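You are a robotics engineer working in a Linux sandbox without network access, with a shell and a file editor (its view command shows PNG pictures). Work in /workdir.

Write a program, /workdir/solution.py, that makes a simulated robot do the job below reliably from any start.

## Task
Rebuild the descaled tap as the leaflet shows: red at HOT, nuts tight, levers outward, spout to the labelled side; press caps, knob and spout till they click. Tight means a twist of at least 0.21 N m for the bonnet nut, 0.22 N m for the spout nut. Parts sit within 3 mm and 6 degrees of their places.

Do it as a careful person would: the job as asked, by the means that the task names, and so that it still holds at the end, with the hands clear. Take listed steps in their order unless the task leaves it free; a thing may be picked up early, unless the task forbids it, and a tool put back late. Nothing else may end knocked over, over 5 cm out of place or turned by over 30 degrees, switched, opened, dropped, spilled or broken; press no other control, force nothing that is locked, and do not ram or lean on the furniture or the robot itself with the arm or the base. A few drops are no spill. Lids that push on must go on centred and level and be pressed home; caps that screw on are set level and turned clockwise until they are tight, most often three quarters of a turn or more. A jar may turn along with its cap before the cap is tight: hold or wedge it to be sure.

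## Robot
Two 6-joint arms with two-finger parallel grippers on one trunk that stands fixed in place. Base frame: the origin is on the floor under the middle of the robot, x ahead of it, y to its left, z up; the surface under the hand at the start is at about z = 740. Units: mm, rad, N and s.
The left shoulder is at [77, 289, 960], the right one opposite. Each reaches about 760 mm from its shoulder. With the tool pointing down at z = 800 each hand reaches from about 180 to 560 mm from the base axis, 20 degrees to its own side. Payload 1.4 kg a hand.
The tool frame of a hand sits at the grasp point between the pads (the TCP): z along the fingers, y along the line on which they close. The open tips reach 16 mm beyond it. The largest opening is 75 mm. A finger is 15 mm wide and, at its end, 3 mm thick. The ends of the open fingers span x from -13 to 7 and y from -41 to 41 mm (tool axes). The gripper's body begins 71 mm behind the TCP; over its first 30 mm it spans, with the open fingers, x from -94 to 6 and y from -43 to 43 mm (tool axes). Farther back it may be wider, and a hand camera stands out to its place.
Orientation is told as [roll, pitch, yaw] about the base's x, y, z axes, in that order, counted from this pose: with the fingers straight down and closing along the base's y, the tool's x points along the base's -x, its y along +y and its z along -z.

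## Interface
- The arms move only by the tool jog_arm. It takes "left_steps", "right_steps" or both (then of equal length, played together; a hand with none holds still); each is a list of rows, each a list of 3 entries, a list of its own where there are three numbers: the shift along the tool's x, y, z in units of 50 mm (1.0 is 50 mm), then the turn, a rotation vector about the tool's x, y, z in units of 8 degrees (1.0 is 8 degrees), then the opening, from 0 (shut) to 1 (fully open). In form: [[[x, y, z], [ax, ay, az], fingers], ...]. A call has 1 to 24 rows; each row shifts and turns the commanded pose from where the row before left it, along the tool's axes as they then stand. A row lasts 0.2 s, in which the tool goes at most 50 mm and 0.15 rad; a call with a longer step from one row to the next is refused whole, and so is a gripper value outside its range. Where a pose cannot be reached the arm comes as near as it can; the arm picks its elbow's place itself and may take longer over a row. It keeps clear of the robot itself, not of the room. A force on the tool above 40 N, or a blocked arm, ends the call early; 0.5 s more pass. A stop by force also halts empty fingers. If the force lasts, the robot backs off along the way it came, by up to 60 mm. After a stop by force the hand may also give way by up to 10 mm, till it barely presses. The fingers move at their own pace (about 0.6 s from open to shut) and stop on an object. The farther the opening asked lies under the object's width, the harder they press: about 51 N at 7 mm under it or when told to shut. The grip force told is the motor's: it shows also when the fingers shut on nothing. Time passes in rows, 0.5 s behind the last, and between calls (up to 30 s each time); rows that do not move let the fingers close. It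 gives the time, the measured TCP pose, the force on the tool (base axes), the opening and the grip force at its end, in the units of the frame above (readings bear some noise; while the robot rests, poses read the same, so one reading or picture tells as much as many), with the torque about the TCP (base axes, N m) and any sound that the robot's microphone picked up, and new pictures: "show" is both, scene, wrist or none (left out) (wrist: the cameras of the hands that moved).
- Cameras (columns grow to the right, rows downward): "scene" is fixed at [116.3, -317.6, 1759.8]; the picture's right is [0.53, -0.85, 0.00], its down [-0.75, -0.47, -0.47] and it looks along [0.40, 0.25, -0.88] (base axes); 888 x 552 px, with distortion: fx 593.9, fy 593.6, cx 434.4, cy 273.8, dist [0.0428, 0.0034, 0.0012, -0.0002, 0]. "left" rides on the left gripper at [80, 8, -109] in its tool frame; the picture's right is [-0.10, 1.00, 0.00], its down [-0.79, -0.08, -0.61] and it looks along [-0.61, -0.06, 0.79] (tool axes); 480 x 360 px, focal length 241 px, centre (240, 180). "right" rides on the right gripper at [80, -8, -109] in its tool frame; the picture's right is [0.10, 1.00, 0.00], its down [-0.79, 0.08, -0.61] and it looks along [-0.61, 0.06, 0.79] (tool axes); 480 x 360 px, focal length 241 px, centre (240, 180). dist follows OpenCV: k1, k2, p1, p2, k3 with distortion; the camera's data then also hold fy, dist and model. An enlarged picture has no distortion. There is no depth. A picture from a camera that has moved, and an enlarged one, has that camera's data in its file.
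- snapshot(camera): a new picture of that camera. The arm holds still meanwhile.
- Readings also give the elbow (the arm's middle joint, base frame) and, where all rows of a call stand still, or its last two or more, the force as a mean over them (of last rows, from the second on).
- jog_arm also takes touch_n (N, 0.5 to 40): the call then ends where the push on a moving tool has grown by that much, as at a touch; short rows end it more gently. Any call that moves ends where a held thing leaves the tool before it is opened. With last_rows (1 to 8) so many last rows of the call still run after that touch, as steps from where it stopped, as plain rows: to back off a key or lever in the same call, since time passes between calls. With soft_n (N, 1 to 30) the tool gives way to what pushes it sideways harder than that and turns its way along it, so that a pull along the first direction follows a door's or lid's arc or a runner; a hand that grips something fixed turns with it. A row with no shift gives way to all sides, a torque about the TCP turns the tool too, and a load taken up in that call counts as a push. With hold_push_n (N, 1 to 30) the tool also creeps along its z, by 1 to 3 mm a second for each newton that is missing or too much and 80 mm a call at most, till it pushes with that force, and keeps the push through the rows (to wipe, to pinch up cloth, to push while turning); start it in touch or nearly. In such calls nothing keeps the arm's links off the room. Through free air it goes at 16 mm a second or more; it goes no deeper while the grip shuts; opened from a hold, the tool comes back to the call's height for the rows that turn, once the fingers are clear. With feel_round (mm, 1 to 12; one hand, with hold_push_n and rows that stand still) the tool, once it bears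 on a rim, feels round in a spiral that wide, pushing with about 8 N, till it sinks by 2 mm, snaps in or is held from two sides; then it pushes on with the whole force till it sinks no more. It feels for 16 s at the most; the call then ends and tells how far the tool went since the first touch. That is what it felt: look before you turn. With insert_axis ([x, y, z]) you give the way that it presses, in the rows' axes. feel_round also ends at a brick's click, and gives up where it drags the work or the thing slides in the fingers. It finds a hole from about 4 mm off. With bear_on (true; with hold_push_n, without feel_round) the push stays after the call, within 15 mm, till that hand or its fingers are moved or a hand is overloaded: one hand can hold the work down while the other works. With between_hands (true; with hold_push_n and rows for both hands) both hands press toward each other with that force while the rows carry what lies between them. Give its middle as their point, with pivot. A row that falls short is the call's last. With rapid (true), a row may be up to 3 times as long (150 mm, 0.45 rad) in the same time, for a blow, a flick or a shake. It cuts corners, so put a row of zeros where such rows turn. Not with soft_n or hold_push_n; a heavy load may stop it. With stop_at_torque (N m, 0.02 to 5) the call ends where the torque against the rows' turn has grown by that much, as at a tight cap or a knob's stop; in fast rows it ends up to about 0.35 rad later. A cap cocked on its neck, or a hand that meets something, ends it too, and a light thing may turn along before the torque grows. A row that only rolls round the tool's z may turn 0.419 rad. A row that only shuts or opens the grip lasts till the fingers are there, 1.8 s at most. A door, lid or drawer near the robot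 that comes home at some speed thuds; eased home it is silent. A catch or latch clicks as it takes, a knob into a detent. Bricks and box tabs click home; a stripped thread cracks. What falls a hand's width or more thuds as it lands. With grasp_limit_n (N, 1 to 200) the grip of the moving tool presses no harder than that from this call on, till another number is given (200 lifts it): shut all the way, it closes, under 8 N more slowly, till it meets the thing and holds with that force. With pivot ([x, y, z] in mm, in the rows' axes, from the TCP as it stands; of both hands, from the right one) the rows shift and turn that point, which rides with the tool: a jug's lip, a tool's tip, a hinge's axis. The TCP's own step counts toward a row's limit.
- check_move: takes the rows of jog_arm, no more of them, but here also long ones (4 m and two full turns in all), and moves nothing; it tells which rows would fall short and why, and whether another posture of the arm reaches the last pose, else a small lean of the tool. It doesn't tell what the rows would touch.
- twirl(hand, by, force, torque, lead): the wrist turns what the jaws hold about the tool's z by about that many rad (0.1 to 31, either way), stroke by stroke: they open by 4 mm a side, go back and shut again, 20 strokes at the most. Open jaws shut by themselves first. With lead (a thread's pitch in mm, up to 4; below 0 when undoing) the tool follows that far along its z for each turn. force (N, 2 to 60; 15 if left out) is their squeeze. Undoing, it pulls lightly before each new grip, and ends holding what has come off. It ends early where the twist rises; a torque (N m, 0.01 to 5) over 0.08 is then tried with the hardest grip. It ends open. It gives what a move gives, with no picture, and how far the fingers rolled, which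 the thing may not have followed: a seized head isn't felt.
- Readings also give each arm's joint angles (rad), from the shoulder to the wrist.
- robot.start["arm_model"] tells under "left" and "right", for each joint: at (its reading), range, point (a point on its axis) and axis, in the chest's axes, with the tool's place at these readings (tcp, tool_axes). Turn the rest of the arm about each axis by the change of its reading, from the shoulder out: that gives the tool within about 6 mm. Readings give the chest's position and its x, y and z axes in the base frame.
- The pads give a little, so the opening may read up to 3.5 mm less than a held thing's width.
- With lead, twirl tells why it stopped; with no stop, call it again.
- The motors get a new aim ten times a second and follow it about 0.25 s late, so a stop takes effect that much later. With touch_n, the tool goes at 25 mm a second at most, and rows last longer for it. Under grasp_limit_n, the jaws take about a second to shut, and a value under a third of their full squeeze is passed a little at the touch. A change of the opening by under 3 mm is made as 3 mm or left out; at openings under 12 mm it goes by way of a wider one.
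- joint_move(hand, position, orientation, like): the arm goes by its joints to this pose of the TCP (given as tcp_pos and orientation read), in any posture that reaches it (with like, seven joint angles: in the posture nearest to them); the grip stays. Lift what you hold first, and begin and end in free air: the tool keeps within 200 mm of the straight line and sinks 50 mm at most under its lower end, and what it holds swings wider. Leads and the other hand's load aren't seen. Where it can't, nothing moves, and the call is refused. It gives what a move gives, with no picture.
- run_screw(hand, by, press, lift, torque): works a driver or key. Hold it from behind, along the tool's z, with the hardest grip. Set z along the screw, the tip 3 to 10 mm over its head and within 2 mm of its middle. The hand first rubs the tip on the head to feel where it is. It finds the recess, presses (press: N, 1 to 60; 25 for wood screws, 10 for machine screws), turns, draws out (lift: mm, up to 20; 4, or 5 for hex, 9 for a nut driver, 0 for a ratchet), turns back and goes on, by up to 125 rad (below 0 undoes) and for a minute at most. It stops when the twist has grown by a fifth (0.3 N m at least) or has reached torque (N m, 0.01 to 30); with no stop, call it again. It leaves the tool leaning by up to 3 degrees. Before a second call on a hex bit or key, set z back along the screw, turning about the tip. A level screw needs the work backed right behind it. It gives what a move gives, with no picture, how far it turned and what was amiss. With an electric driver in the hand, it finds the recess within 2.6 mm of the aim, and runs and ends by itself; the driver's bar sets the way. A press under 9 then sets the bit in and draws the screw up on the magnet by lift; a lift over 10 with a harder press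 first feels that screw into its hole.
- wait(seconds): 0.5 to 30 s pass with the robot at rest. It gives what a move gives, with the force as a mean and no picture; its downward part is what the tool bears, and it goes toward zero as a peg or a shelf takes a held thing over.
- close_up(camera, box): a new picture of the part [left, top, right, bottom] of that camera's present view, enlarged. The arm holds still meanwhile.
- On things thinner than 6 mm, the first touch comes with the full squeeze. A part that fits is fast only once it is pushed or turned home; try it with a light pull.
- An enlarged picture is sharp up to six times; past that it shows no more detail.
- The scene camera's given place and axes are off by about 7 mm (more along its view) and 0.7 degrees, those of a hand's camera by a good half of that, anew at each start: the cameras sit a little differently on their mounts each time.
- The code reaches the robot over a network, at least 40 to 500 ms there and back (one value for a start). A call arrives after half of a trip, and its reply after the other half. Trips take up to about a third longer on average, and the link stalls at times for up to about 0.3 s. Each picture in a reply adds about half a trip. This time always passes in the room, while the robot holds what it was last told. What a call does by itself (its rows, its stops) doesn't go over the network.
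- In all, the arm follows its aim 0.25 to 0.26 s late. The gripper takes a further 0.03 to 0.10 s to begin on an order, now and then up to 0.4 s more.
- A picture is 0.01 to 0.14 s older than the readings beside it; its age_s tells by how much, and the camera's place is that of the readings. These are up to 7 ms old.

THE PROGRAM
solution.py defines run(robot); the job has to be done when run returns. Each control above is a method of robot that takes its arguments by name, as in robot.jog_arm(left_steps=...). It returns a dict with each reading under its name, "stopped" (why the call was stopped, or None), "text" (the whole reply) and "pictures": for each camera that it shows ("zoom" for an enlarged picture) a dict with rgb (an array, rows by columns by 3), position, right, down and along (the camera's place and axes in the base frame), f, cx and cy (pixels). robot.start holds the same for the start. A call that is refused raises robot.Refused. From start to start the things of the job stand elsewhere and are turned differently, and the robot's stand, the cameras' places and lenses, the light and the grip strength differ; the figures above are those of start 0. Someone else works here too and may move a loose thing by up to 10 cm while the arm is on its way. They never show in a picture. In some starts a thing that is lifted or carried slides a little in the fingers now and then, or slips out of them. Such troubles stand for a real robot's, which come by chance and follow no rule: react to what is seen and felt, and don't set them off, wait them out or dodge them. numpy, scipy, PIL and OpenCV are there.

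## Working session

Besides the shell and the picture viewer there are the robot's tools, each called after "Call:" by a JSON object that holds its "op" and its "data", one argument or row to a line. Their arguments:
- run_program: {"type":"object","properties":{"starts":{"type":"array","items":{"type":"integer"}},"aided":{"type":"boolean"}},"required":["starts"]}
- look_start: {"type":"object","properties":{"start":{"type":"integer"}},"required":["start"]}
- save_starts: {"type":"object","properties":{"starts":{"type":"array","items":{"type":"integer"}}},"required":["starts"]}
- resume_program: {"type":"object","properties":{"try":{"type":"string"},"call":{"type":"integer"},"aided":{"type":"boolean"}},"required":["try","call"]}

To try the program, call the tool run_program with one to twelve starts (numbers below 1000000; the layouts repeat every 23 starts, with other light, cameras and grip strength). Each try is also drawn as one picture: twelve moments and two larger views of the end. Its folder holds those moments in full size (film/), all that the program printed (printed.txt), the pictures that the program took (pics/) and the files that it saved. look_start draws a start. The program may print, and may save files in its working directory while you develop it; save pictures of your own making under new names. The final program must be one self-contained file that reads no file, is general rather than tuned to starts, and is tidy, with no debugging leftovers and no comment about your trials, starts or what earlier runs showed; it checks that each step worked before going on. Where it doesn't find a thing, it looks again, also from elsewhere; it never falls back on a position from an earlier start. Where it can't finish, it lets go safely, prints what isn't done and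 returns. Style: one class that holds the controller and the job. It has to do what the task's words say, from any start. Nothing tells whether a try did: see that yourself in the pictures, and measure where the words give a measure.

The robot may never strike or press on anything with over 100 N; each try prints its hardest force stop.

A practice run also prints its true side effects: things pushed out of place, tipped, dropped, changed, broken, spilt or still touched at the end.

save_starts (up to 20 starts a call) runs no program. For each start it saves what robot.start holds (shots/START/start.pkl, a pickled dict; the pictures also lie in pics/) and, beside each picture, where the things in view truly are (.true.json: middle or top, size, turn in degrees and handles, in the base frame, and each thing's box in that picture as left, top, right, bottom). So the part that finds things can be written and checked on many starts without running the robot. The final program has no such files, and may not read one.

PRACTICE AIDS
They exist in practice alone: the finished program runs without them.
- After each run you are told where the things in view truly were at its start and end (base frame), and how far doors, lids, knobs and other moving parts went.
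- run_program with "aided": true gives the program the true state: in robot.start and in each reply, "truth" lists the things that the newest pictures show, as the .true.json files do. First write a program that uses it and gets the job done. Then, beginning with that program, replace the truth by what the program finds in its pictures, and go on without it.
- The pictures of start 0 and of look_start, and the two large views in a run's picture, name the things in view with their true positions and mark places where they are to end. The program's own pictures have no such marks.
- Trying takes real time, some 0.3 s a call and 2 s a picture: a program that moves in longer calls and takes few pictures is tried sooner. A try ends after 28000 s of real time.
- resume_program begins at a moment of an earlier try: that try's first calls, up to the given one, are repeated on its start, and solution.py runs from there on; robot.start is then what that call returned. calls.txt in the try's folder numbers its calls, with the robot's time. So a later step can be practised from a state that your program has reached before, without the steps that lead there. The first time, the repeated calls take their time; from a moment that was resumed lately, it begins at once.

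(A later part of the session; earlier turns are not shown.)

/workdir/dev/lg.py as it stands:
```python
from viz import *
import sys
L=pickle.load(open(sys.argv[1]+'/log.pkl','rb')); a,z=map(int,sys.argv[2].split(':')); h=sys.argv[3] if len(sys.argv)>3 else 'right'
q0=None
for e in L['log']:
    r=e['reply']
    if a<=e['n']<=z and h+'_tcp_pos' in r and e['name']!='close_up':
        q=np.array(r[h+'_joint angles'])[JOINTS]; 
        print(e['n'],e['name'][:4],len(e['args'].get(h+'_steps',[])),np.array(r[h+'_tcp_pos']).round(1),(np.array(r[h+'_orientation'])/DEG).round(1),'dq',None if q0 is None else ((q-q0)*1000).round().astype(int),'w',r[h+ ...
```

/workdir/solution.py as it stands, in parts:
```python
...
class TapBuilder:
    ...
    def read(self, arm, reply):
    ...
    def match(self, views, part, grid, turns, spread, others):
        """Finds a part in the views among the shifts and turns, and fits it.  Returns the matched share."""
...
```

View /workdir/start0/pics/000_scene.png

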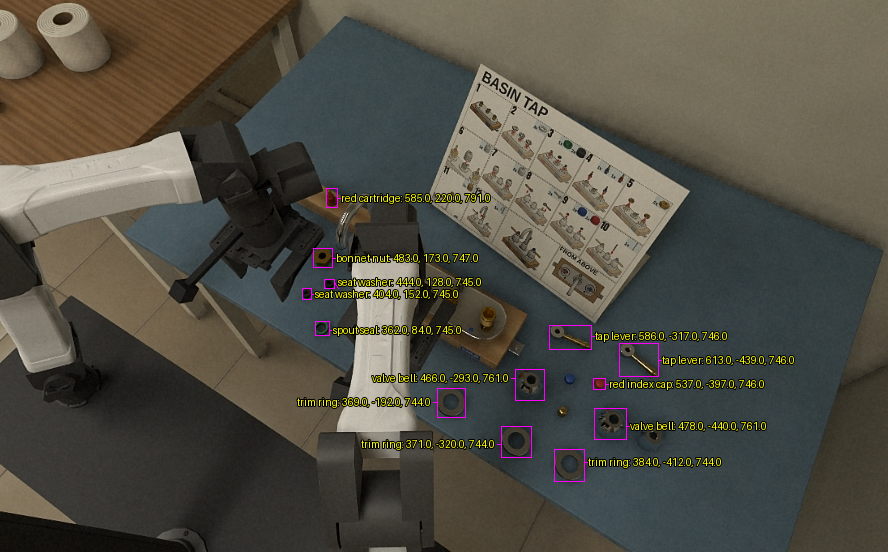

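```bash
cd /workdir && ls runs/014_start4 && cat runs/014_start4/printed.txt | cut -c1-200 | tail -n 75
```

```text
calls.txt
ck_0.pkl
ck_cal.pkl
film
film.png
log.pkl
pics
printed.txt
solution.py
    found cap red [ 550.2 -408.7  739.3] 0 1.82
    found washer  [387.  154.5 740.5] 0 1.81
    found bonnet nut  [425.7 267.2 740.2] 0 1.78
    found bonnet nut  [481.3 168.9 738.4] 14 1.78
    found washer  [399.5 101.9 740.1] 0 1.78
    found seal  [418.1  38.9 741.3] 0 1.74
    found lever  [ 664.9 -431.4  743.5] -128 1.72
    found cap blue [ 528.4 -331.7  739.3] 0 1.69
    found lever  [ 666.5 -215.2  742.7] -108 1.68
    found ring  [ 373.7 -326.9  739.1] 0 1.67
    found ring  [ 415.6 -473.1  739.9] 0 1.61
    found ring  [ 400.8 -229.   738.7] 0 1.60
    found knob  [ 668.4 -382.2  741.4] 0 1.57
    found spout nut  [ 518.5 -482.2  739.9] 0 1.52
    found bell  [ 451.2 -323.3  740.6] 0 1.50
    found bell  [ 461.1 -398.9  740.5] 0 1.46
    fixture [0.43 0.2 ] [612.04 195.52 740.  ] 7.5 0.53
    fixture [0.43 0.2 ] [647.69 351.33 740.  ] -70.9 0.44
    fixture [0. 0.] [540. 230. 740.] -6.0 0.00
    fixture [0. 0.] [547.9  299.14 740.  ] -6.9 0.00
    fixture [0.21 0.95 0.46] [573.69 193.53 740.  ] 0.4 0.97
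    tap seen 0.87 [ 0.05  1.07 -0.02]
    tap seen 0.84 [ 0.54 -0.43  2.8 ]
    tap seen 0.89 [-0.84  0.79  0.43]
    tap seen 0.87 [ 0.53  1.58 -1.77]
    tap seen 0.81 [ 2.86 -0.17 -0.9 ]
    tap seen 0.92 [ 1.55 -2.    0.31]
    tap seen 0.86 [ 0.58 -0.57  0.31]
    tap seen 0.79 [ 0.76 -1.11  0.79]
hot 1
== checkpoint cal call 118 t 352.9
## ring 1 right  tilt 20
    take 40 [ 373.58 -328.07  739.47] [ 0.14  3.5  39.15  0.26 -0.    1.21]
    take 14 [ 374.31 -328.55  740.12] [-0.08  1.6  12.54  0.28 -0.27  0.44]
    take 3 [ 374.5  -328.48  740.36] [-1.12  1.28  3.    0.23 -0.06  0.35]
    settled [-0.17 -0.44  0.07 -0.07  0.22 -0.18]
    width 47.7 14.1
    held cam [-1.61  0.86 -3.8 ] grip change [-0.56 -0.44  1.83 -0.06  0.59  0.  ] 0.89
    line_up 80 [  0.03  -0.11 -10.11  -0.1   -0.54   0.  ]
    held cam [-3.49 -0.57 -3.  ] grip change [ 1.85  1.33 -1.59  0.49 -0.95 -0.  ] 0.95
    line_up 80 [ 0.31  0.54  0.16 -0.17  0.8  -0.01]
    gate 80 sunk 0.3 [-3.1 -1.8  0. ]
    left [-1.17 -1.14  3.44 -0.08 -0.12 -0.03] [-2.1 -1.3  0.2]
    pressed [-1.45 -1.34 -1.74 -0.27  0.17 -0.03] [2.1 0.8 5.4]
    check [ 0.19 -0.05  0.21 -0.52  0.76  0.  ] 0.86
== checkpoint 0 call 156 t 420.8
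## ring 0 right  tilt 14
    take 40 [ 401.36 -230.44  739.24] [-1.56  2.13 39.7  -0.58  0.03  0.18]
    take 14 [ 402.35 -230.45  740.11] [ 0.38  1.39 15.52 -0.19 -0.21  0.17]
    take 3 [ 402.38 -230.41  740.4 ] [ 2.    2.21  3.66  0.04 -0.26  0.2 ]
    settled [-0.4   0.9   0.04 -0.05  0.11  0.08]
    width 47.4 14.0
    held cam [-1.76 -0.17 -1.53] grip change [ 1.15  0.64  0.25  0.16 -0.58  0.  ] 0.97
    line_up 80 [ -2.6    2.02 -12.46  -0.34   0.89   0.  ]
    held cam [-0.54 -2.91 -1.31] grip change [ 0.59  0.54  0.54  0.54 -3.64  0.01] 0.73
    line_up 80 [-3.79  1.37 -1.07 -0.78  4.35  0.04]
    held cam [-2.03 -1.79 -3.2 ] grip change [ 0.66  0.06  0.23  3.14 -3.77 -0.03] 0.90
    line_up 80 [ 0.48 -1.3   0.6  -2.94  2.95  0.02]
   [202] jog_arm stopped in row 7 (right hand): the held thing left the tool; the commanded pose is now the measured one ['stopped in row 7 (right hand): the held thing left the tool; the commanded po
    held cam [ 3.42 -2.84  1.28] grip change [ 1.93  0.81 -3.35 -0.52  1.41  0.  ] 0.44
Traceback (most recent call last):
  File "solution.py", line 1370, in run
    try: main(spy)
         ~~~~^^^^^
  File "solution.py", line 1426, in main
    fit_simple(b,step); save(b,str(i))
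    ~~~~~~~~~~^^^^^^^^
  File "solution.py", line 1410, in fit_simple
    seated=b.insert(a,g2)
  File "solution.py", line 1322, in insert
    height = self.line_up(arm, grip, gate)
  File "solution.py", line 1295, in line_up
    raise Setback('it cannot be seen in the hand')
<run_path>.Setback: it cannot be seen in the hand
calls 204 sim t 508.0 real 426 cpu 126
```

```bash
cd /workdir && python3 dev/lg.py runs/014_start4 119:215 | cut -c1-170; cat dev/viz.py dev/common.py | head -80
```

```text
119 join 0 [ 417.6 -173.4  845.1] [ -2.8 -18.   39.2] dq None w 75.1 0.0 F [1 0 0] Tz 0.0
120 jog_ 14 [ 375.7 -321.   802.2] [ -1.5 -23.5  -2.5] dq [-407 -162  457 -391   76  307] w 65.1 0.1 F [-1  0  2] Tz -0.01
122 jog_ 6 [ 375.7 -323.5  775.4] [ -1.4 -23.6  -3.3] dq [  -7   89   34 -124    2    6] w 65.1 0.1 F [0 0 2] Tz 0.05
124 jog_ 3 [ 374.8 -323.7  766.1] [ -1.5 -23.4  -3.4] dq [  0  33   8 -38   2   1] w 65.1 0.0 F [-1  1  1] Tz 0.06
126 jog_ 5 [ 376.9 -326.2  764.8] [ -1.7 -23.8  -3.8] dq [ -5   7  -1 -14   3   0] w 65.1 0.0 F [ 1  1 -1] Tz -0.01
127 jog_ 5 [ 375.3 -326.2  762.6] [ -1.7 -23.4  -3.8] dq [-2  9  0  0 -1  0] w 65.1 0.0 F [ 1  0 -1] Tz -0.02
128 jog_ 5 [ 380.1 -321.8  764.8] [ -1.4 -23.8  -3.6] dq [ 14   0 -14   7   1  11] w 65.1 0.1 F [ 1  0 -1] Tz 0.05
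129 jog_ 5 [ 377.1 -322.2  763.9] [ -1.8 -23.3  -3.3] dq [ 2 -2  5  5  4 -6] w 65.1 0.1 F [ 2  0 -2] Tz -0.01
130 jog_ 5 [ 377.1 -324.4  763.9] [ -2.  -23.3  -3. ] dq [-6  2  0  0  0 -8] w 65.1 0.2 F [-1  0 -1] Tz 0.02
131 jog_ 5 [ 377.3 -324.5  764. ] [ -2.  -23.3  -3.3] dq [-1 -2  0  0  0  3] w 65.1 0.1 F [0 0 0] Tz -0.03
132 jog_ 5 [ 377.  -324.5  763.8] [ -1.9 -23.3  -3.6] dq [0 2 0 0 0 5] w 65.1 0.1 F [-1  1  0] Tz -0.04
133 jog_ 5 [ 375.1 -325.3  763.2] [ -1.9 -23.1  -3.7] dq [-4  0  3  0  0 -1] w 65.1 0.1 F [-1  0  0] Tz 0.01
134 jog_ 3 [ 375.4 -325.4  763.5] [ -1.9 -23.1  -3.7] dq [ 0 -2  0  0  0  0] w 47.7 14.1 F [-1  0  1] Tz 0.0
135 jog_ 8 [ 380.1 -325.7  805.9] [ -1.9 -24.1  -3.6] dq [   0 -138  -49  167    0   -2] w 47.7 13.3 F [ 0  0 -4] Tz -0.02
136 jog_ 15 [ 487.  -208.   895.7] [ -1.6 -24.   12.3] dq [ 286  222 -722  505   -2    9] w 47.7 13.6 F [-3 -2 -2] Tz -0.02
137 jog_ 15 [517.4 -14.  857.8] [ -1.3 -23.4  31.6] dq [ 344  487 -665  188   -2    5] w 47.7 13.7 F [ 0 -1  1] Tz -0.02
140 jog_ 3 [517.8 -13.5 849.3] [ -1.7 -23.8  31.7] dq [  2   0  35 -42   7   0] w 47.7 13.7 F [ 5  3 -1] Tz 0.03
141 jog_ 5 [518.1 -13.6 848.2] [ -1.8 -23.9  31.8] dq [ 0  0  7 -7  0 -2] w 47.7 14.1 F [-1 -1  1] Tz -0.05
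142 jog_ 5 [518.7 -14.7 848.3] [ -2.1 -23.9  32. ] dq [ 0  0 -2  2  6 -2] w 47.7 13.7 F [-1 -1  0] Tz -0.01
143 jog_ 5 [518.  -14.6 848. ] [ -2.  -23.7  32. ] dq [ 0  0  0  2 -2 -1] w 47.7 13.7 F [-2 -2 -1] Tz 0.0
144 jog_ 5 [517.3 -15.  848.2] [ -1.9 -23.5  31.9] dq [-2 -2  0  3 -4  0] w 47.7 13.5 F [-3 -2  0] Tz 0.02
145 jog_ 5 [518.4 -14.7 849.3] [ -1.7 -23.8  31.8] dq [ 0  0 -3  2 -1  1] w 47.7 14.1 F [-1  0 -1] Tz 0.01
146 jog_ 5 [517.9 -15.2 848.6] [ -1.6 -23.6  31.7] dq [-2  0  1  0 -2  2] w 47.7 14.1 F [ 0  1 -1] Tz -0.01
149 jog_ 6 [517.3 -16.  845.4] [ -1.6 -23.3  31.6] dq [ 0  5  4 -2  0  0] w 47.7 14.0 F [-3 -2  0] Tz -0.01
150 jog_ 9 [516.5 -15.5 819.2] [ -1.6 -22.8  31.6] dq [  0  32  45 -68   0   2] w 47.7 14.0 F [-2 -1  0] Tz 0.01
151 jog_ 5 [516.2 -16.1 813.7] [ -1.6 -22.4  31.6] dq [ 0 10 -2 -5  0 -2] w 47.7 14.2 F [2 1 5] Tz -0.05
152 jog_ 1 [517.1 -16.7 815.6] [ -1.7 -22.6  31.6] dq [-1 -3  2  0  0  0] w 47.7 14.3 F [-4 -2 -1] Tz -0.01
153 jog_ 3 [517.9 -16.2 816.6] [ -1.6 -22.8  31.6] dq [ 0  0 -3  0  0  0] w 64.8 0.1 F [-3 -2 -1] Tz 0.0
154 jog_ 7 [516.1 -16.9 849.4] [ -1.7 -22.2  31.7] dq [  1 -25 -88 124   2   0] w 64.8 0.0 F [ 1  0 -2] Tz -0.02
157 join 0 [516.2 -16.2 850. ] [ -1.7 -22.3  31.7] dq [ 0  0 -1  0 -2  0] w 64.8 0.0 F [2 1 0] Tz 0.03
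158 jog_ 13 [ 475.4 -136.9  880.6] [ -1.7 -19.5  21.5] dq [-179 -384  532 -101    0   -3] w 64.8 0.1 F [4 2 0] Tz -0.02
159 jog_ 13 [ 403.1 -218.9  801.2] [ -1.7 -17.4  13.5] dq [-140 -158  593 -400    0    1] w 64.8 0.1 F [0 0 2] Tz 0.03
161 jog_ 6 [ 405.6 -219.8  777. ] [ -1.4 -17.6  13.5] dq [ -7  68  21 -91  -7  -5] w 64.8 0.1 F [0 2 2] Tz -0.07
163 jog_ 4 [ 407.3 -218.8  765.4] [ -1.2 -17.7  13.4] dq [  0  36   4 -42  -4   0] w 64.8 0.1 F [1 0 2] Tz -0.02
165 jog_ 5 [ 404.6 -220.3  762. ] [ -1.4 -17.2  13.3] dq [ 0  7  5 -3  4  0] w 64.8 0.0 F [0 0 0] Tz 0.02
166 jog_ 5 [ 405.2 -221.3  761.5] [ -1.5 -17.3  13.2] dq [-2  0  2 -5  2  2] w 64.8 0.1 F [1 0 0] Tz 0.04
167 jog_ 3 [ 405.2 -221.1  761.5] [ -1.5 -17.4  13.2] dq [ 0  0  0  0  0 -2] w 47.4 14.0 F [0 0 0] Tz -0.04
168 jog_ 8 [ 405.6 -220.7  805.9] [ -1.5 -17.7  13.2] dq [   0 -120  -42  157    0    2] w 47.4 13.6 F [ 1  0 -3] Tz -0.01
169 jog_ 24 [521.6 -93.1 857.3] [ -1.3 -17.7  24.2] dq [  192   476 -1021   544    -4    -2] w 47.4 14.5 F [-1  0  1] Tz -0.03
172 jog_ 4 [520.8 -92.9 849.5] [ -1.2 -17.2  23.8] dq [  0  14   3 -10   0   9] w 47.4 13.8 F [-3 -2  0] Tz 0.05
173 jog_ 5 [523.5 -90.3 851.5] [ -0.7 -18.   23.7] dq [ 0  0 -3 -9 -7  2] w 47.4 14.0 F [0 0 1] Tz 0.04
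174 jog_ 6 [514.7 -91.  842.2] [ -0.6 -16.1  24. ] dq [ 6  6 23  5 -1  0] w 47.4 13.4 F [-2  0 -1] Tz 0.01
175 jog_ 5 [515.7 -91.  842.7] [ -1.4 -16.3  24.7] dq [ 3  0 -2 -1 10 -9] w 47.4 13.5 F [ 1  0 -1] Tz 0.02
176 jog_ 5 [518.3 -95.2 841.4] [ -1.6 -16.5  24.5] dq [-9  0  5 -9  3 -5] w 47.0 12.4 F [ 1 -1 -1] Tz 0.02
177 jog_ 5 [519.2 -95.9 840.8] [ -1.6 -16.6  24. ] dq [-1  0  4 -5  0  7] w 47.0 12.7 F [ 4  2 -1] Tz 0.01
178 jog_ 5 [519.2 -94.6 840.3] [ -1.3 -16.8  23.3] dq [ 0 -2  3 -7  0 12] w 47.0 12.3 F [-1 -1  0] Tz 0.01
179 jog_ 5 [523.6 -92.5 847.4] [ -1.4 -18.   23.5] dq [  1  -5 -14   0   0  -4] w 47.0 12.5 F [-1 -1  0] Tz -0.01
180 jog_ 5 [522.7 -93.7 846.7] [ -1.4 -17.8  23.7] dq [-1  0  2  3  0 -3] w 47.0 12.0 F [-1 -1  1] Tz 0.03
183 jog_ 5 [521.  -91.1 849.8] [ -0.2 -14.1  23.6] dq [   0   78 -166  149  -22    0] w 47.0 13.0 F [-6 -3  0] Tz 0.06
184 jog_ 5 [520.  -90.4 843.4] [ -0.2 -13.3  23.6] dq [  0  23 -17  10   0   2] w 47.0 12.2 F [1 0 0] Tz 0.03
185 jog_ 5 [518.2 -91.1 844.6] [ -0.1 -12.9  23.6] dq [ 0 -2 -2  9 -2  0] w 47.0 12.2 F [-3 -2 -1] Tz -0.01
186 jog_ 5 [520.1 -90.9 846.3] [  0.  -13.2  23.4] dq [-2  2 -7  1  0  1] w 47.0 12.3 F [-1  0  0] Tz -0.04
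187 jog_ 5 [519.8 -89.9 845.3] [  0.  -13.1  23.1] dq [ 2  2 -2  0  0  7] w 47.0 12.1 F [2 0 0] Tz -0.02
188 jog_ 5 [518.4 -89.9 841.7] [  0.2 -12.7  23.2] dq [ 0  5  4 -1 -3 -1] w 47.0 12.5 F [-3 -1 -1] Tz 0.01
189 jog_ 5 [527.7 -86.4 851.9] [  0.  -14.9  23.5] dq [  1   0 -37  -2   3  -4] w 47.0 12.9 F [1 0 0] Tz 0.0
190 jog_ 7 [521.4 -90.6 842.9] [ -0.3 -12.8  24.5] dq [ -1  14   7  17   0 -17] w 47.0 11.0 F [-1 -1 -1] Tz 0.03
191 jog_ 5 [519.8 -90.3 843.8] [ -0.2 -12.5  23.8] dq [ 0  0 -5 11  0 10] w 47.0 11.8 F [ 0  0 -1] Tz 0.0
194 jog_ 5 [522.2 -90.8 848.3] [-1.7 -9.1 24. ] dq [   7  145 -295  211   26    4] w 47.0 11.0 F [-5 -3  0] Tz 0.07
195 jog_ 5 [518.1 -91.  842.5] [-1.3 -7.9 23.9] dq [ 0  7  9  4 -7  1] w 47.0 11.7 F [4 2 1] Tz 0.0
196 jog_ 5 [526.8 -86.7 853.1] [ -0.9 -10.5  23.7] dq [ -2   0 -44  -2  -5   2] w 47.0 11.6 F [-2 -2  0] Tz 0.01
197 jog_ 7 [527.2 -88.1 848.5] [-0.9 -9.7 23.8] dq [ -4  40 -61  35  -2  -3] w 47.0 12.2 F [-4 -2 -1] Tz 0.0
198 jog_ 6 [518.5 -94.8 837.4] [-0.9 -6.3 23.7] dq [ -3  31 -14  42   0  -6] w 47.0 13.2 F [ 0  0 -1] Tz -0.02
199 jog_ 7 [520.1 -92.1 843.8] [-0.5 -7.1 23.8] dq [  0   4 -37  17  -7   0] w 47.0 12.0 F [-2  0  0] Tz -0.02
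200 jog_ 5 [520.7 -90.9 843.2] [-0.4 -7.3 23.8] dq [ 2  5 -7 -2 -1  2] w 47.0 12.5 F [3 2 0] Tz -0.03
201 jog_ 5 [529.4 -87.2 854.5] [ -0.4 -10.1  23.7] dq [  0  10 -64   9   0   2] w 47.0 12.6 F [-2 -1  0] Tz 0.0
202 jog_ 7 [521.4 -90.2 842.8] [-0.6 -7.3 23.5] dq [  1  34 -21  37   5   5] w 30.3 0.0 F [-1  0  0] Tz 0.03
import sys; sys.path.insert(0,'/workdir/dev')
from core import *
from common import mosaic, plots, load_pic
import pickle, time, glob, json
np.set_printoptions(precision=2,suppress=True,linewidth=200)
class Fake:
    def __init__(s,start): s.start=start
def bright(rgb): 
    g=np.median(rgb); return np.clip(255*(rgb/255.)**(np.log(.5)/np.log(max(g,20)/255)),0,255).astype(np.uint8)
def over(view,edges=(),k=1,cols=((0,255,0),(255,0,255),(255,255,0)),text='',crop=None,flip=False):
    im=cv2.resize(bright(view.rgb),None,fx=k,fy=k,interpolation=cv2.INTER_CUBIC)
    for e,c in zip(edges,cols*9):
        for u in project(view,e[:,:3]):
            x,y=((u+.5)*k-.5).round().astype(int)
            if 0<x<im.shape[1] and 0<y<im.shape[0]: im[y-1:y+1,x-1:x+1]=c
    if crop is not None:
        u=((project(view,crop[0])+.5)*k).astype(int); h=crop[1]; im=np.pad(im,((h,h),(h,h),(0,0))); u=np.clip(u,0,[im.shape[1]-2*h,im.shape[0]-2*h]); im=im[u[1]:u[1]+2*h,u[0]:u[0]+2*h].copy()
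    if flip: im=im[::-1,::-1].copy()
    cv2.putText(im,text,(4,14),0,.5,(255,255,255),1,cv2.LINE_AA); return im
import numpy as np, cv2, json, pickle
from PIL import Image
from scipy.spatial.transform import Rotation as Rot
def load_pic(path):
    path=path.replace('.png','')
    p=json.load(open(path+'.json')); p={k:(np.array(v) if isinstance(v,list) else v) for k,v in p.items()}
    p['rgb']=np.array(Image.open(path+'.png').convert('RGB')); return p
def ray(p,uv):
    uv=np.atleast_2d(np.array(uv,float))
    if 'dist' in p:
        K=np.array([[p['f'],0,p['cx']],[0,p.get('fy',p['f']),p['cy']],[0,0,1]])
        n=cv2.undistortPoints(uv[:,None],K,np.array(p['dist'],float))[:,0]
    else: n=(uv-[p['cx'],p['cy']])/p['f']
    return n[:,:1]*p['right']+n[:,1:]*p['down']+p['along']
def onz(p,uv,z):
    d=ray(p,uv); return p['position']+d*((z-p['position'][2])/d[:,2])[:,None]
def mosaic(ims,name,n=2,scale=1):
    ims=[Image.fromarray(i) if isinstance(i,np.ndarray) else (Image.open(i) if isinstance(i,str) else i) for i in ims]
    if scale!=1: ims=[i.resize((int(i.width*scale),int(i.height*scale)),Image.LANCZOS) for i in ims]
    W=max(i.width for i in ims);H=max(i.height for i in ims)
    m=Image.new('RGB',(W*n,H*((len(ims)+n-1)//n)))
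    for i,im in enumerate(ims): m.paste(im,((i%n)*W,(i//n)*H))
    m.save(name)
def plots(panels,name,n=3,W=520,H=380):
    ims=[]
    cols=[(200,0,0),(0,140,0),(0,0,220),(200,120,0),(150,0,150),(0,150,150),(0,0,0)]
    for title,series in panels:
        im=np.full((H,W,3),255,np.uint8)
        xs=np.concatenate([np.asarray(s[0],float) for s in series]);ys=np.concatenate([np.asarray(s[1],float) for s in series])
        x0,x1,y0,y1=np.nanmin(xs),np.nanmax(xs)+1e-9,np.nanmin(ys),np.nanmax(ys)+1e-9
        X=lambda v:int(50+(v-x0)/(x1-x0)*(W-60));Y=lambda v:int(H-25-(v-y0)/(y1-y0)*(H-50))
        for a,b,f,hor in((x0,x1,X,0),(y0,y1,Y,1)):
            st=10**np.floor(np.log10((b-a)/4)); st*=5 if (b-a)/st>25 else 2 if (b-a)/st>12 else 1
            for v in np.arange(np.ceil(a/st)*st,b,st):
                if hor: cv2.line(im,(50,f(v)),(W,f(v)),(225,)*3);cv2.putText(im,f'{v:.4g}',(2,f(v)+4),0,.38,(0,0,0))
                else: cv2.line(im,(f(v),20),(f(v),H-25),(225,)*3);cv2.putText(im,f'{v:.4g}',(f(v)-10,H-10),0,.38,(0,0,0))
        for s,c in zip(series,cols*9):
            P=np.array([(X(a),Y(b)) for a,b in zip(s[0],s[1]) if np.isfinite(a+b)])
            if len(s)<3: cv2.polylines(im,[P],False,c,1,cv2.LINE_AA)
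            for p in P: cv2.circle(im,tuple(int(v) for v in p),2,c,-1)
        cv2.putText(im,title,(55,14),0,.5,(0,0,0)); ims.append(im)
    mosaic(ims,name,n)
```

```bash
cd /workdir && python3 - <<'E'
import re
def sub(path,old,new,cnt=1):
    s=open(path).read(); assert s.count(old)>=1,(path,old); open(path,'w').write(s.replace(old,new) if cnt==0 else s.replace(old,new,cnt))
open('dev/ed.py','w').write('''def sub(path,old,new):
    path='/workdir/'+path; s=open(path).read(); assert s.count(old)==1,(path,old,s.count(old)); open(path,'w').write(s.replace(old,new))
def redef(path,name,new):
    """replace method/function `name` by new text"""
    import re
    path='/workdir/'+path; L=open(path).read().split('\\n')
    i=[k for k,l in enumerate(L) if re.match(r'\\s*def %s\\('%name,l) and len(l)-len(l.lstrip())<=4]; assert len(i)==1,(name,i); i=i[0]
    ind=len(L[i])-len(L[i].lstrip()); j=i+1
    while j<len(L) and (not L[j].strip() or len(L[j])-len(L[j].lstrip())>ind): j+=1
    while not L[j-1].strip(): j-=1
    if L[i-1].strip()=='@staticmethod': i-=1
    new=new.strip('\\n')
    open(path,'w').write('\\n'.join(L[:i]+([new] if new else [])+L[j+(0 if new else 1):]))
''')
E
ls -la --time-style=full-iso runs/013_start*/log.pkl runs/013_start*/solution.py; for d in runs/013_start*; do tail -n1 $d/printed.txt; done; cat exp/e5.py; cat dev/shape.py | head -50
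```

```text
-rw-r--r-- 1 agent agent 16560662 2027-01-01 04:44:59.542158515 +0000 runs/013_start0/log.pkl
-rw-r--r-- 1 agent agent    63202 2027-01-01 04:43:18.113404419 +0000 runs/013_start0/solution.py
-rw-r--r-- 1 agent agent 16558507 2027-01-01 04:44:46.286157956 +0000 runs/013_start10/log.pkl
-rw-r--r-- 1 agent agent    63202 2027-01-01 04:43:17.188769538 +0000 runs/013_start10/solution.py
-rw-r--r-- 1 agent agent 16557797 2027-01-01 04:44:45.282157914 +0000 runs/013_start2/log.pkl
-rw-r--r-- 1 agent agent    63202 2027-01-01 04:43:18.471613176 +0000 runs/013_start2/solution.py
-rw-r--r-- 1 agent agent 16558051 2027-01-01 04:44:48.934158068 +0000 runs/013_start3/log.pkl
-rw-r--r-- 1 agent agent    63202 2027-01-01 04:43:17.143157305 +0000 runs/013_start3/solution.py
-rw-r--r-- 1 agent agent  2519721 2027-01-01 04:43:35.579779652 +0000 runs/013_start7/log.pkl
-rw-r--r-- 1 agent agent    63202 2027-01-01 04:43:30.313846376 +0000 runs/013_start7/solution.py
-rw-r--r-- 1 agent agent 16552987 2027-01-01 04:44:56.686158395 +0000 runs/013_start8/log.pkl
-rw-r--r-- 1 agent agent    63202 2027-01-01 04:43:30.210712642 +0000 runs/013_start8/solution.py
calls 78 sim t 175.3 real 100 cpu 6
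calls 77 sim t 144.2 real 88 cpu 6
calls 77 sim t 139.7 real 86 cpu 6
calls 77 sim t 149.8 real 91 cpu 7
calls 3 sim t 7.9 real 4 cpu 1
calls 75 sim t 137.8 real 85 cpu 6
def main(spy):
    b=TapBuilder(spy); scenery(b); b.parts=[mkpart('spout',(585,110),180,778-STUB)]
    for a in b.arms: b.park(a)
    OUT['scene']=slim(b.look()); OUT['tiles']=[]; OUT['side']=[]
    for a in b.arms:
        calib(b,a); OUT['side'].append(slim(b.look(a)))
        for k,y in enumerate((-75,60,195,330) if a.side>0 else (-210,-345,-480)):
            for x in (395,525,655)[::1-2*(k%2)]:
                c=np.array([x,y,750.]); h=heading(a,c); r=norm((c-a.points[0])[:2]); way=np.array([np.cos(h),np.sin(h),0])
                T=b.raised(a,frame(a.points[0]*[1,1,0]+max(r-100,260)*way+[0,0,975],leaning(12*DEG,h)),975)
                b.travel(a,T); OUT['tiles'].append((c,slim(b.look(a,c,200))))
        if a.side>0:
            b.travel(a,frame([400,260,900],leaning(25*DEG,-20*DEG))); OUT['rack']=slim(b.look(a,np.array([570,190,820]),260))
        b.park(a)
from viz import *
import core
def seg(a,b,spacing=2):
    a,b=np.array(a,float),np.array(b,float);n=10
    return np.hstack([a+(np.arange(n)[:,None]+.5)/n*(b-a),np.tile(unit(b-a),(n,1))])
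def circ(r,z):
    a=(np.arange(48)+.5)*2*np.pi/48;c,s=np.cos(a),np.sin(a); return np.column_stack([r*c,r*s,np.full(48,z),-s,c,0*a])
core.segment=seg;core.circle=circ
src=open('/workdir/src/b_solids.py').read(); i=src.index('def lathe'); j=src.index('def rod')
exec(src[i:j].replace('b[1] - a[1] > 2','b[1] - a[1] > -1e9 and FL.get(tuple(np.round(a*0))+(0,),1) and KEEP(profile,a,b)').replace('if abs(cosine) < 0.95 else ()','').replace('np.arccos(cosine)','np.arccos(np.clip(cosine,-1,1))').replace('found.append(segment([*(r0 * way), z0], [*(r1 * way), z1], 1.5))','found.append(segment([*(r0 * way), z0], [*(r1 * way), z1], 1.5)+(0 if abs(cosine)<.95 and z1-z0>2 else np.array([0,0,-5000,0,0,0])))').replace('/ (z1 - z0)','/ max(z1 - z0,1e-3)'),core.__dict__)
core.FL={}; core.KEEP=lambda pr,a,b:b[1]!=a[1] and b[0]>0 and a[0]>0; lathe=core.lathe
ALONG=frame([0,0,6.5],turn([0,np.pi/2,0]))
S={
'ring':(dict(r=24.7,c=1.2,cz=1.2,ri=13.4,ci=.8,ciz=.8),lambda p:[lathe([(p.ri+p.ci,0),(p.r-.4,0),(p.r,.4),(p.r,8-p.cz),(p.r-p.c,8),(p.ri+p.ci,8),(p.ri,8-p.ciz),(p.ri,p.ciz)],rims=[2,3,4,5,6,7])]),
'bell':(dict(r=23.5,z1=25,r2=22,z2=30,rt=13.5,rh=8),lambda p:[lathe([(21,0),(p.r,0),(p.r,p.z1),(p.r2,p.z2),(p.rt,42),(p.rh,42),(p.rh,40),(21,24)],rims=[1,4,5])]),
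'lever':(dict(r=12.5,c=.6,ri=4.3,ci=.8,h0=3.5,h1=6,x1=56,x2=62,h2=5,x3=65.5,h3=2.5,hz=8),lambda p:[lathe([(p.ri,0),(p.r,0),(p.r,13-p.c),(p.r-p.c,13),(p.ri+p.ci,13),(p.ri,13-p.ci)]),lathe([(0,12),(p.h0,12),(p.h1,p.x1),(p.h2,p.x2),(p.h3,p.x3),(0,p.x3)],frame([0,0,p.hz],ALONG[:3,:3]),rims=[4])]),
'cap':(dict(r=9,z1=8,r2=8.2,z2=10.6),lambda p:[lathe([(0,0),(p.r,0),(p.r,p.z1),(p.r2,p.z2),(4.5,11.7),(0,12)],rims=[1,2,3])]),
'knob':(dict(r=8,g=8,z1=15,r2=6.8,z2=18.3,r3=4,z3=19.8),lambda p:[lathe([(0,0),(p.r,0),(p.r,p.g),(p.r,p.z1),(p.r2,p.z2),(p.r3,p.z3),(0,p.z3+.2)],rims=[1,2,5])]),
'snut':(dict(r=18,z1=28,h=40,rt=12.3,ri=5.3,ci=1.3,ciz=1.3),lambda p:[lathe([(13,0),(p.r,0),(p.r,p.z1),(p.rt,p.h),(p.ri+p.ci,p.h),(p.ri,p.h-p.ciz),(p.ri,30),(13,25)],rims=[1,3,4,5])]),
'washer':(dict(r=8.4,c=.5,ri=3.5,ci=.7),lambda p:[lathe([(p.ri,0),(p.r-p.c,0),(p.r,p.c),(p.r,10-p.c),(p.r-p.c,10),(p.ri+p.ci,10),(p.ri,10-p.ci)],rims=[2,3,4,5,6])]),
'seal':(dict(r=12.4,c=.4,ri=9.3,ci=.7),lambda p:[lathe([(p.ri,0),(p.r-p.c,0),(p.r,p.c),(p.r,10-p.c),(p.r-p.c,10),(p.ri+p.ci,10),(p.ri,10-p.ci)],rims=[0,2,3,5,6])]),
'nut':(dict(r=16,h=14,ri=7.7,t=3),lambda p:[lathe([(13.2,0),(p.r,0),(p.r,p.h),(p.ri,p.h),(p.ri,p.h-p.t),(13.2,p.h-p.t)],sides=6,rims=[1,2,3,4])]),
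'cart':(dict(rf=11.5,zf=43,rb=7,zb=60,cb=.8,rs=4,cs=1,zs=78),lambda p:[lathe([(0,40),(p.rf,40),(p.rf,p.zf),(p.rb,p.zf),(p.rb,p.zb-p.cb),(p.rb-p.cb,p.zb),(p.rs,p.zb),(p.rs,p.zs-p.cs),(p.rs-p.cs,p.zs),(0,p.zs)])]),
'rod':(dict(r=3,c=1),lambda p:[lathe([(0,40),(p.r,40),(p.r,90-p.c),(p.r-p.c,90),(0,90)],rims=[2,3])]),
'spout':(dict(rc=12.5,z1=45,z2=47.5,r=10),lambda p:[lathe([(0,40),(p.rc,40),(p.rc,p.z1),(p.r,p.z2),(p.r,110),(0,110)],rims=[1,2,3])]),
}
def full(v):
    w=TapBuilder.make_view(dict(rgb=v.rgb,f=v.f,cx=v.centre[0]+.5,cy=v.centre[1]+.5),v.pose); w.grain=v.grain; return w
def alledges(v,solids,pose):
    return np.vstack([move_edges(pose@s.pose,s.edges(apply(inverse(pose@s.pose),v.pose[:3,3]))) for s in solids])
def bundle(name,views,poses,sig=(1.2,1.2,1.2,.005,.005,.005),yaw=False,S=S):
    p0,mk=S[name]; keys=list(p0); x0=np.array([p0[k] for k in keys],float); n=len(keys)
    sol=lambda x:mk(Record(**dict(zip(keys,x[:n]))))
    x=np.r_[x0,np.zeros(6*len(views)+3)]; sg=np.r_[[.7]*n,np.concatenate([(np.array(sig[:5])*(.3 if v.f>3000 else 1)).tolist()+[.1 if yaw else .001] for v in views]),.1,.1,.1]
    P=lambda x,i:motion(x[n+6*i:n+6*i+6]+np.r_[x[-3:],0,0,0],poses[i][:3,3])@poses[i]
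    for reach in(5,4,3,2.5,2,1.5,1.2):
        M=[]; so=sol(x)
        for i,v in enumerate(views):
            e=alledges(v,so,P(x,i)); ok=in_picture(v,project(v,e[:,:3]))&~hidden(e[:,:3],v.pose[:3,3],[Record(pose=P(x,i),solids=so)]+getattr(v,'occ',[]))
            px,nr=project(v,e[ok,:3]),normals(v,e[ok]); o,s=nearest_edges(v,px,nr,reach*v.grain); M.append((ok,nr,px+nr*o[:,None],s/(s+3)))
        def f(x):
            so=sol(x); return np.concatenate([((project(v,alledges(v,so,P(x,i))[m[0],:3])-m[2])*m[1]).sum(1)*m[3]/v.grain/(reach*.25) for i,(v,m) in enumerate(zip(views,M))]+[(x-np.r_[x0,np.zeros(len(x)-n)])/sg])
        for it in range(3):
            r=f(x); w=1/np.sqrt(1+r**2); w[-len(x):]=1; w[:-len(x)]*=.4
            J=np.array([(f(x+np.eye(len(x))[k]*sg[k]*1e-3)-r)*1e3 for k in range(len(x))]).T
            x=x-sg*np.linalg.lstsq(J*w[:,None],r*w,rcond=None)[0]
    print(name,{k:round(float(a),2) for k,a in zip(keys,x)},x[-3:],[x[n+6*i:n+6*i+3].round(1).tolist() for i in range(len(views))])
    return [outline(v,[Record(pose=P(x,i),solids=sol(x))],getattr(v,'occ',[])) for i,v in enumerate(views)]
if __name__=='__main__':
  V=pickle.load(open('runs/010_start4/log.pkl','rb'))['out']['v']; ims=[]
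```

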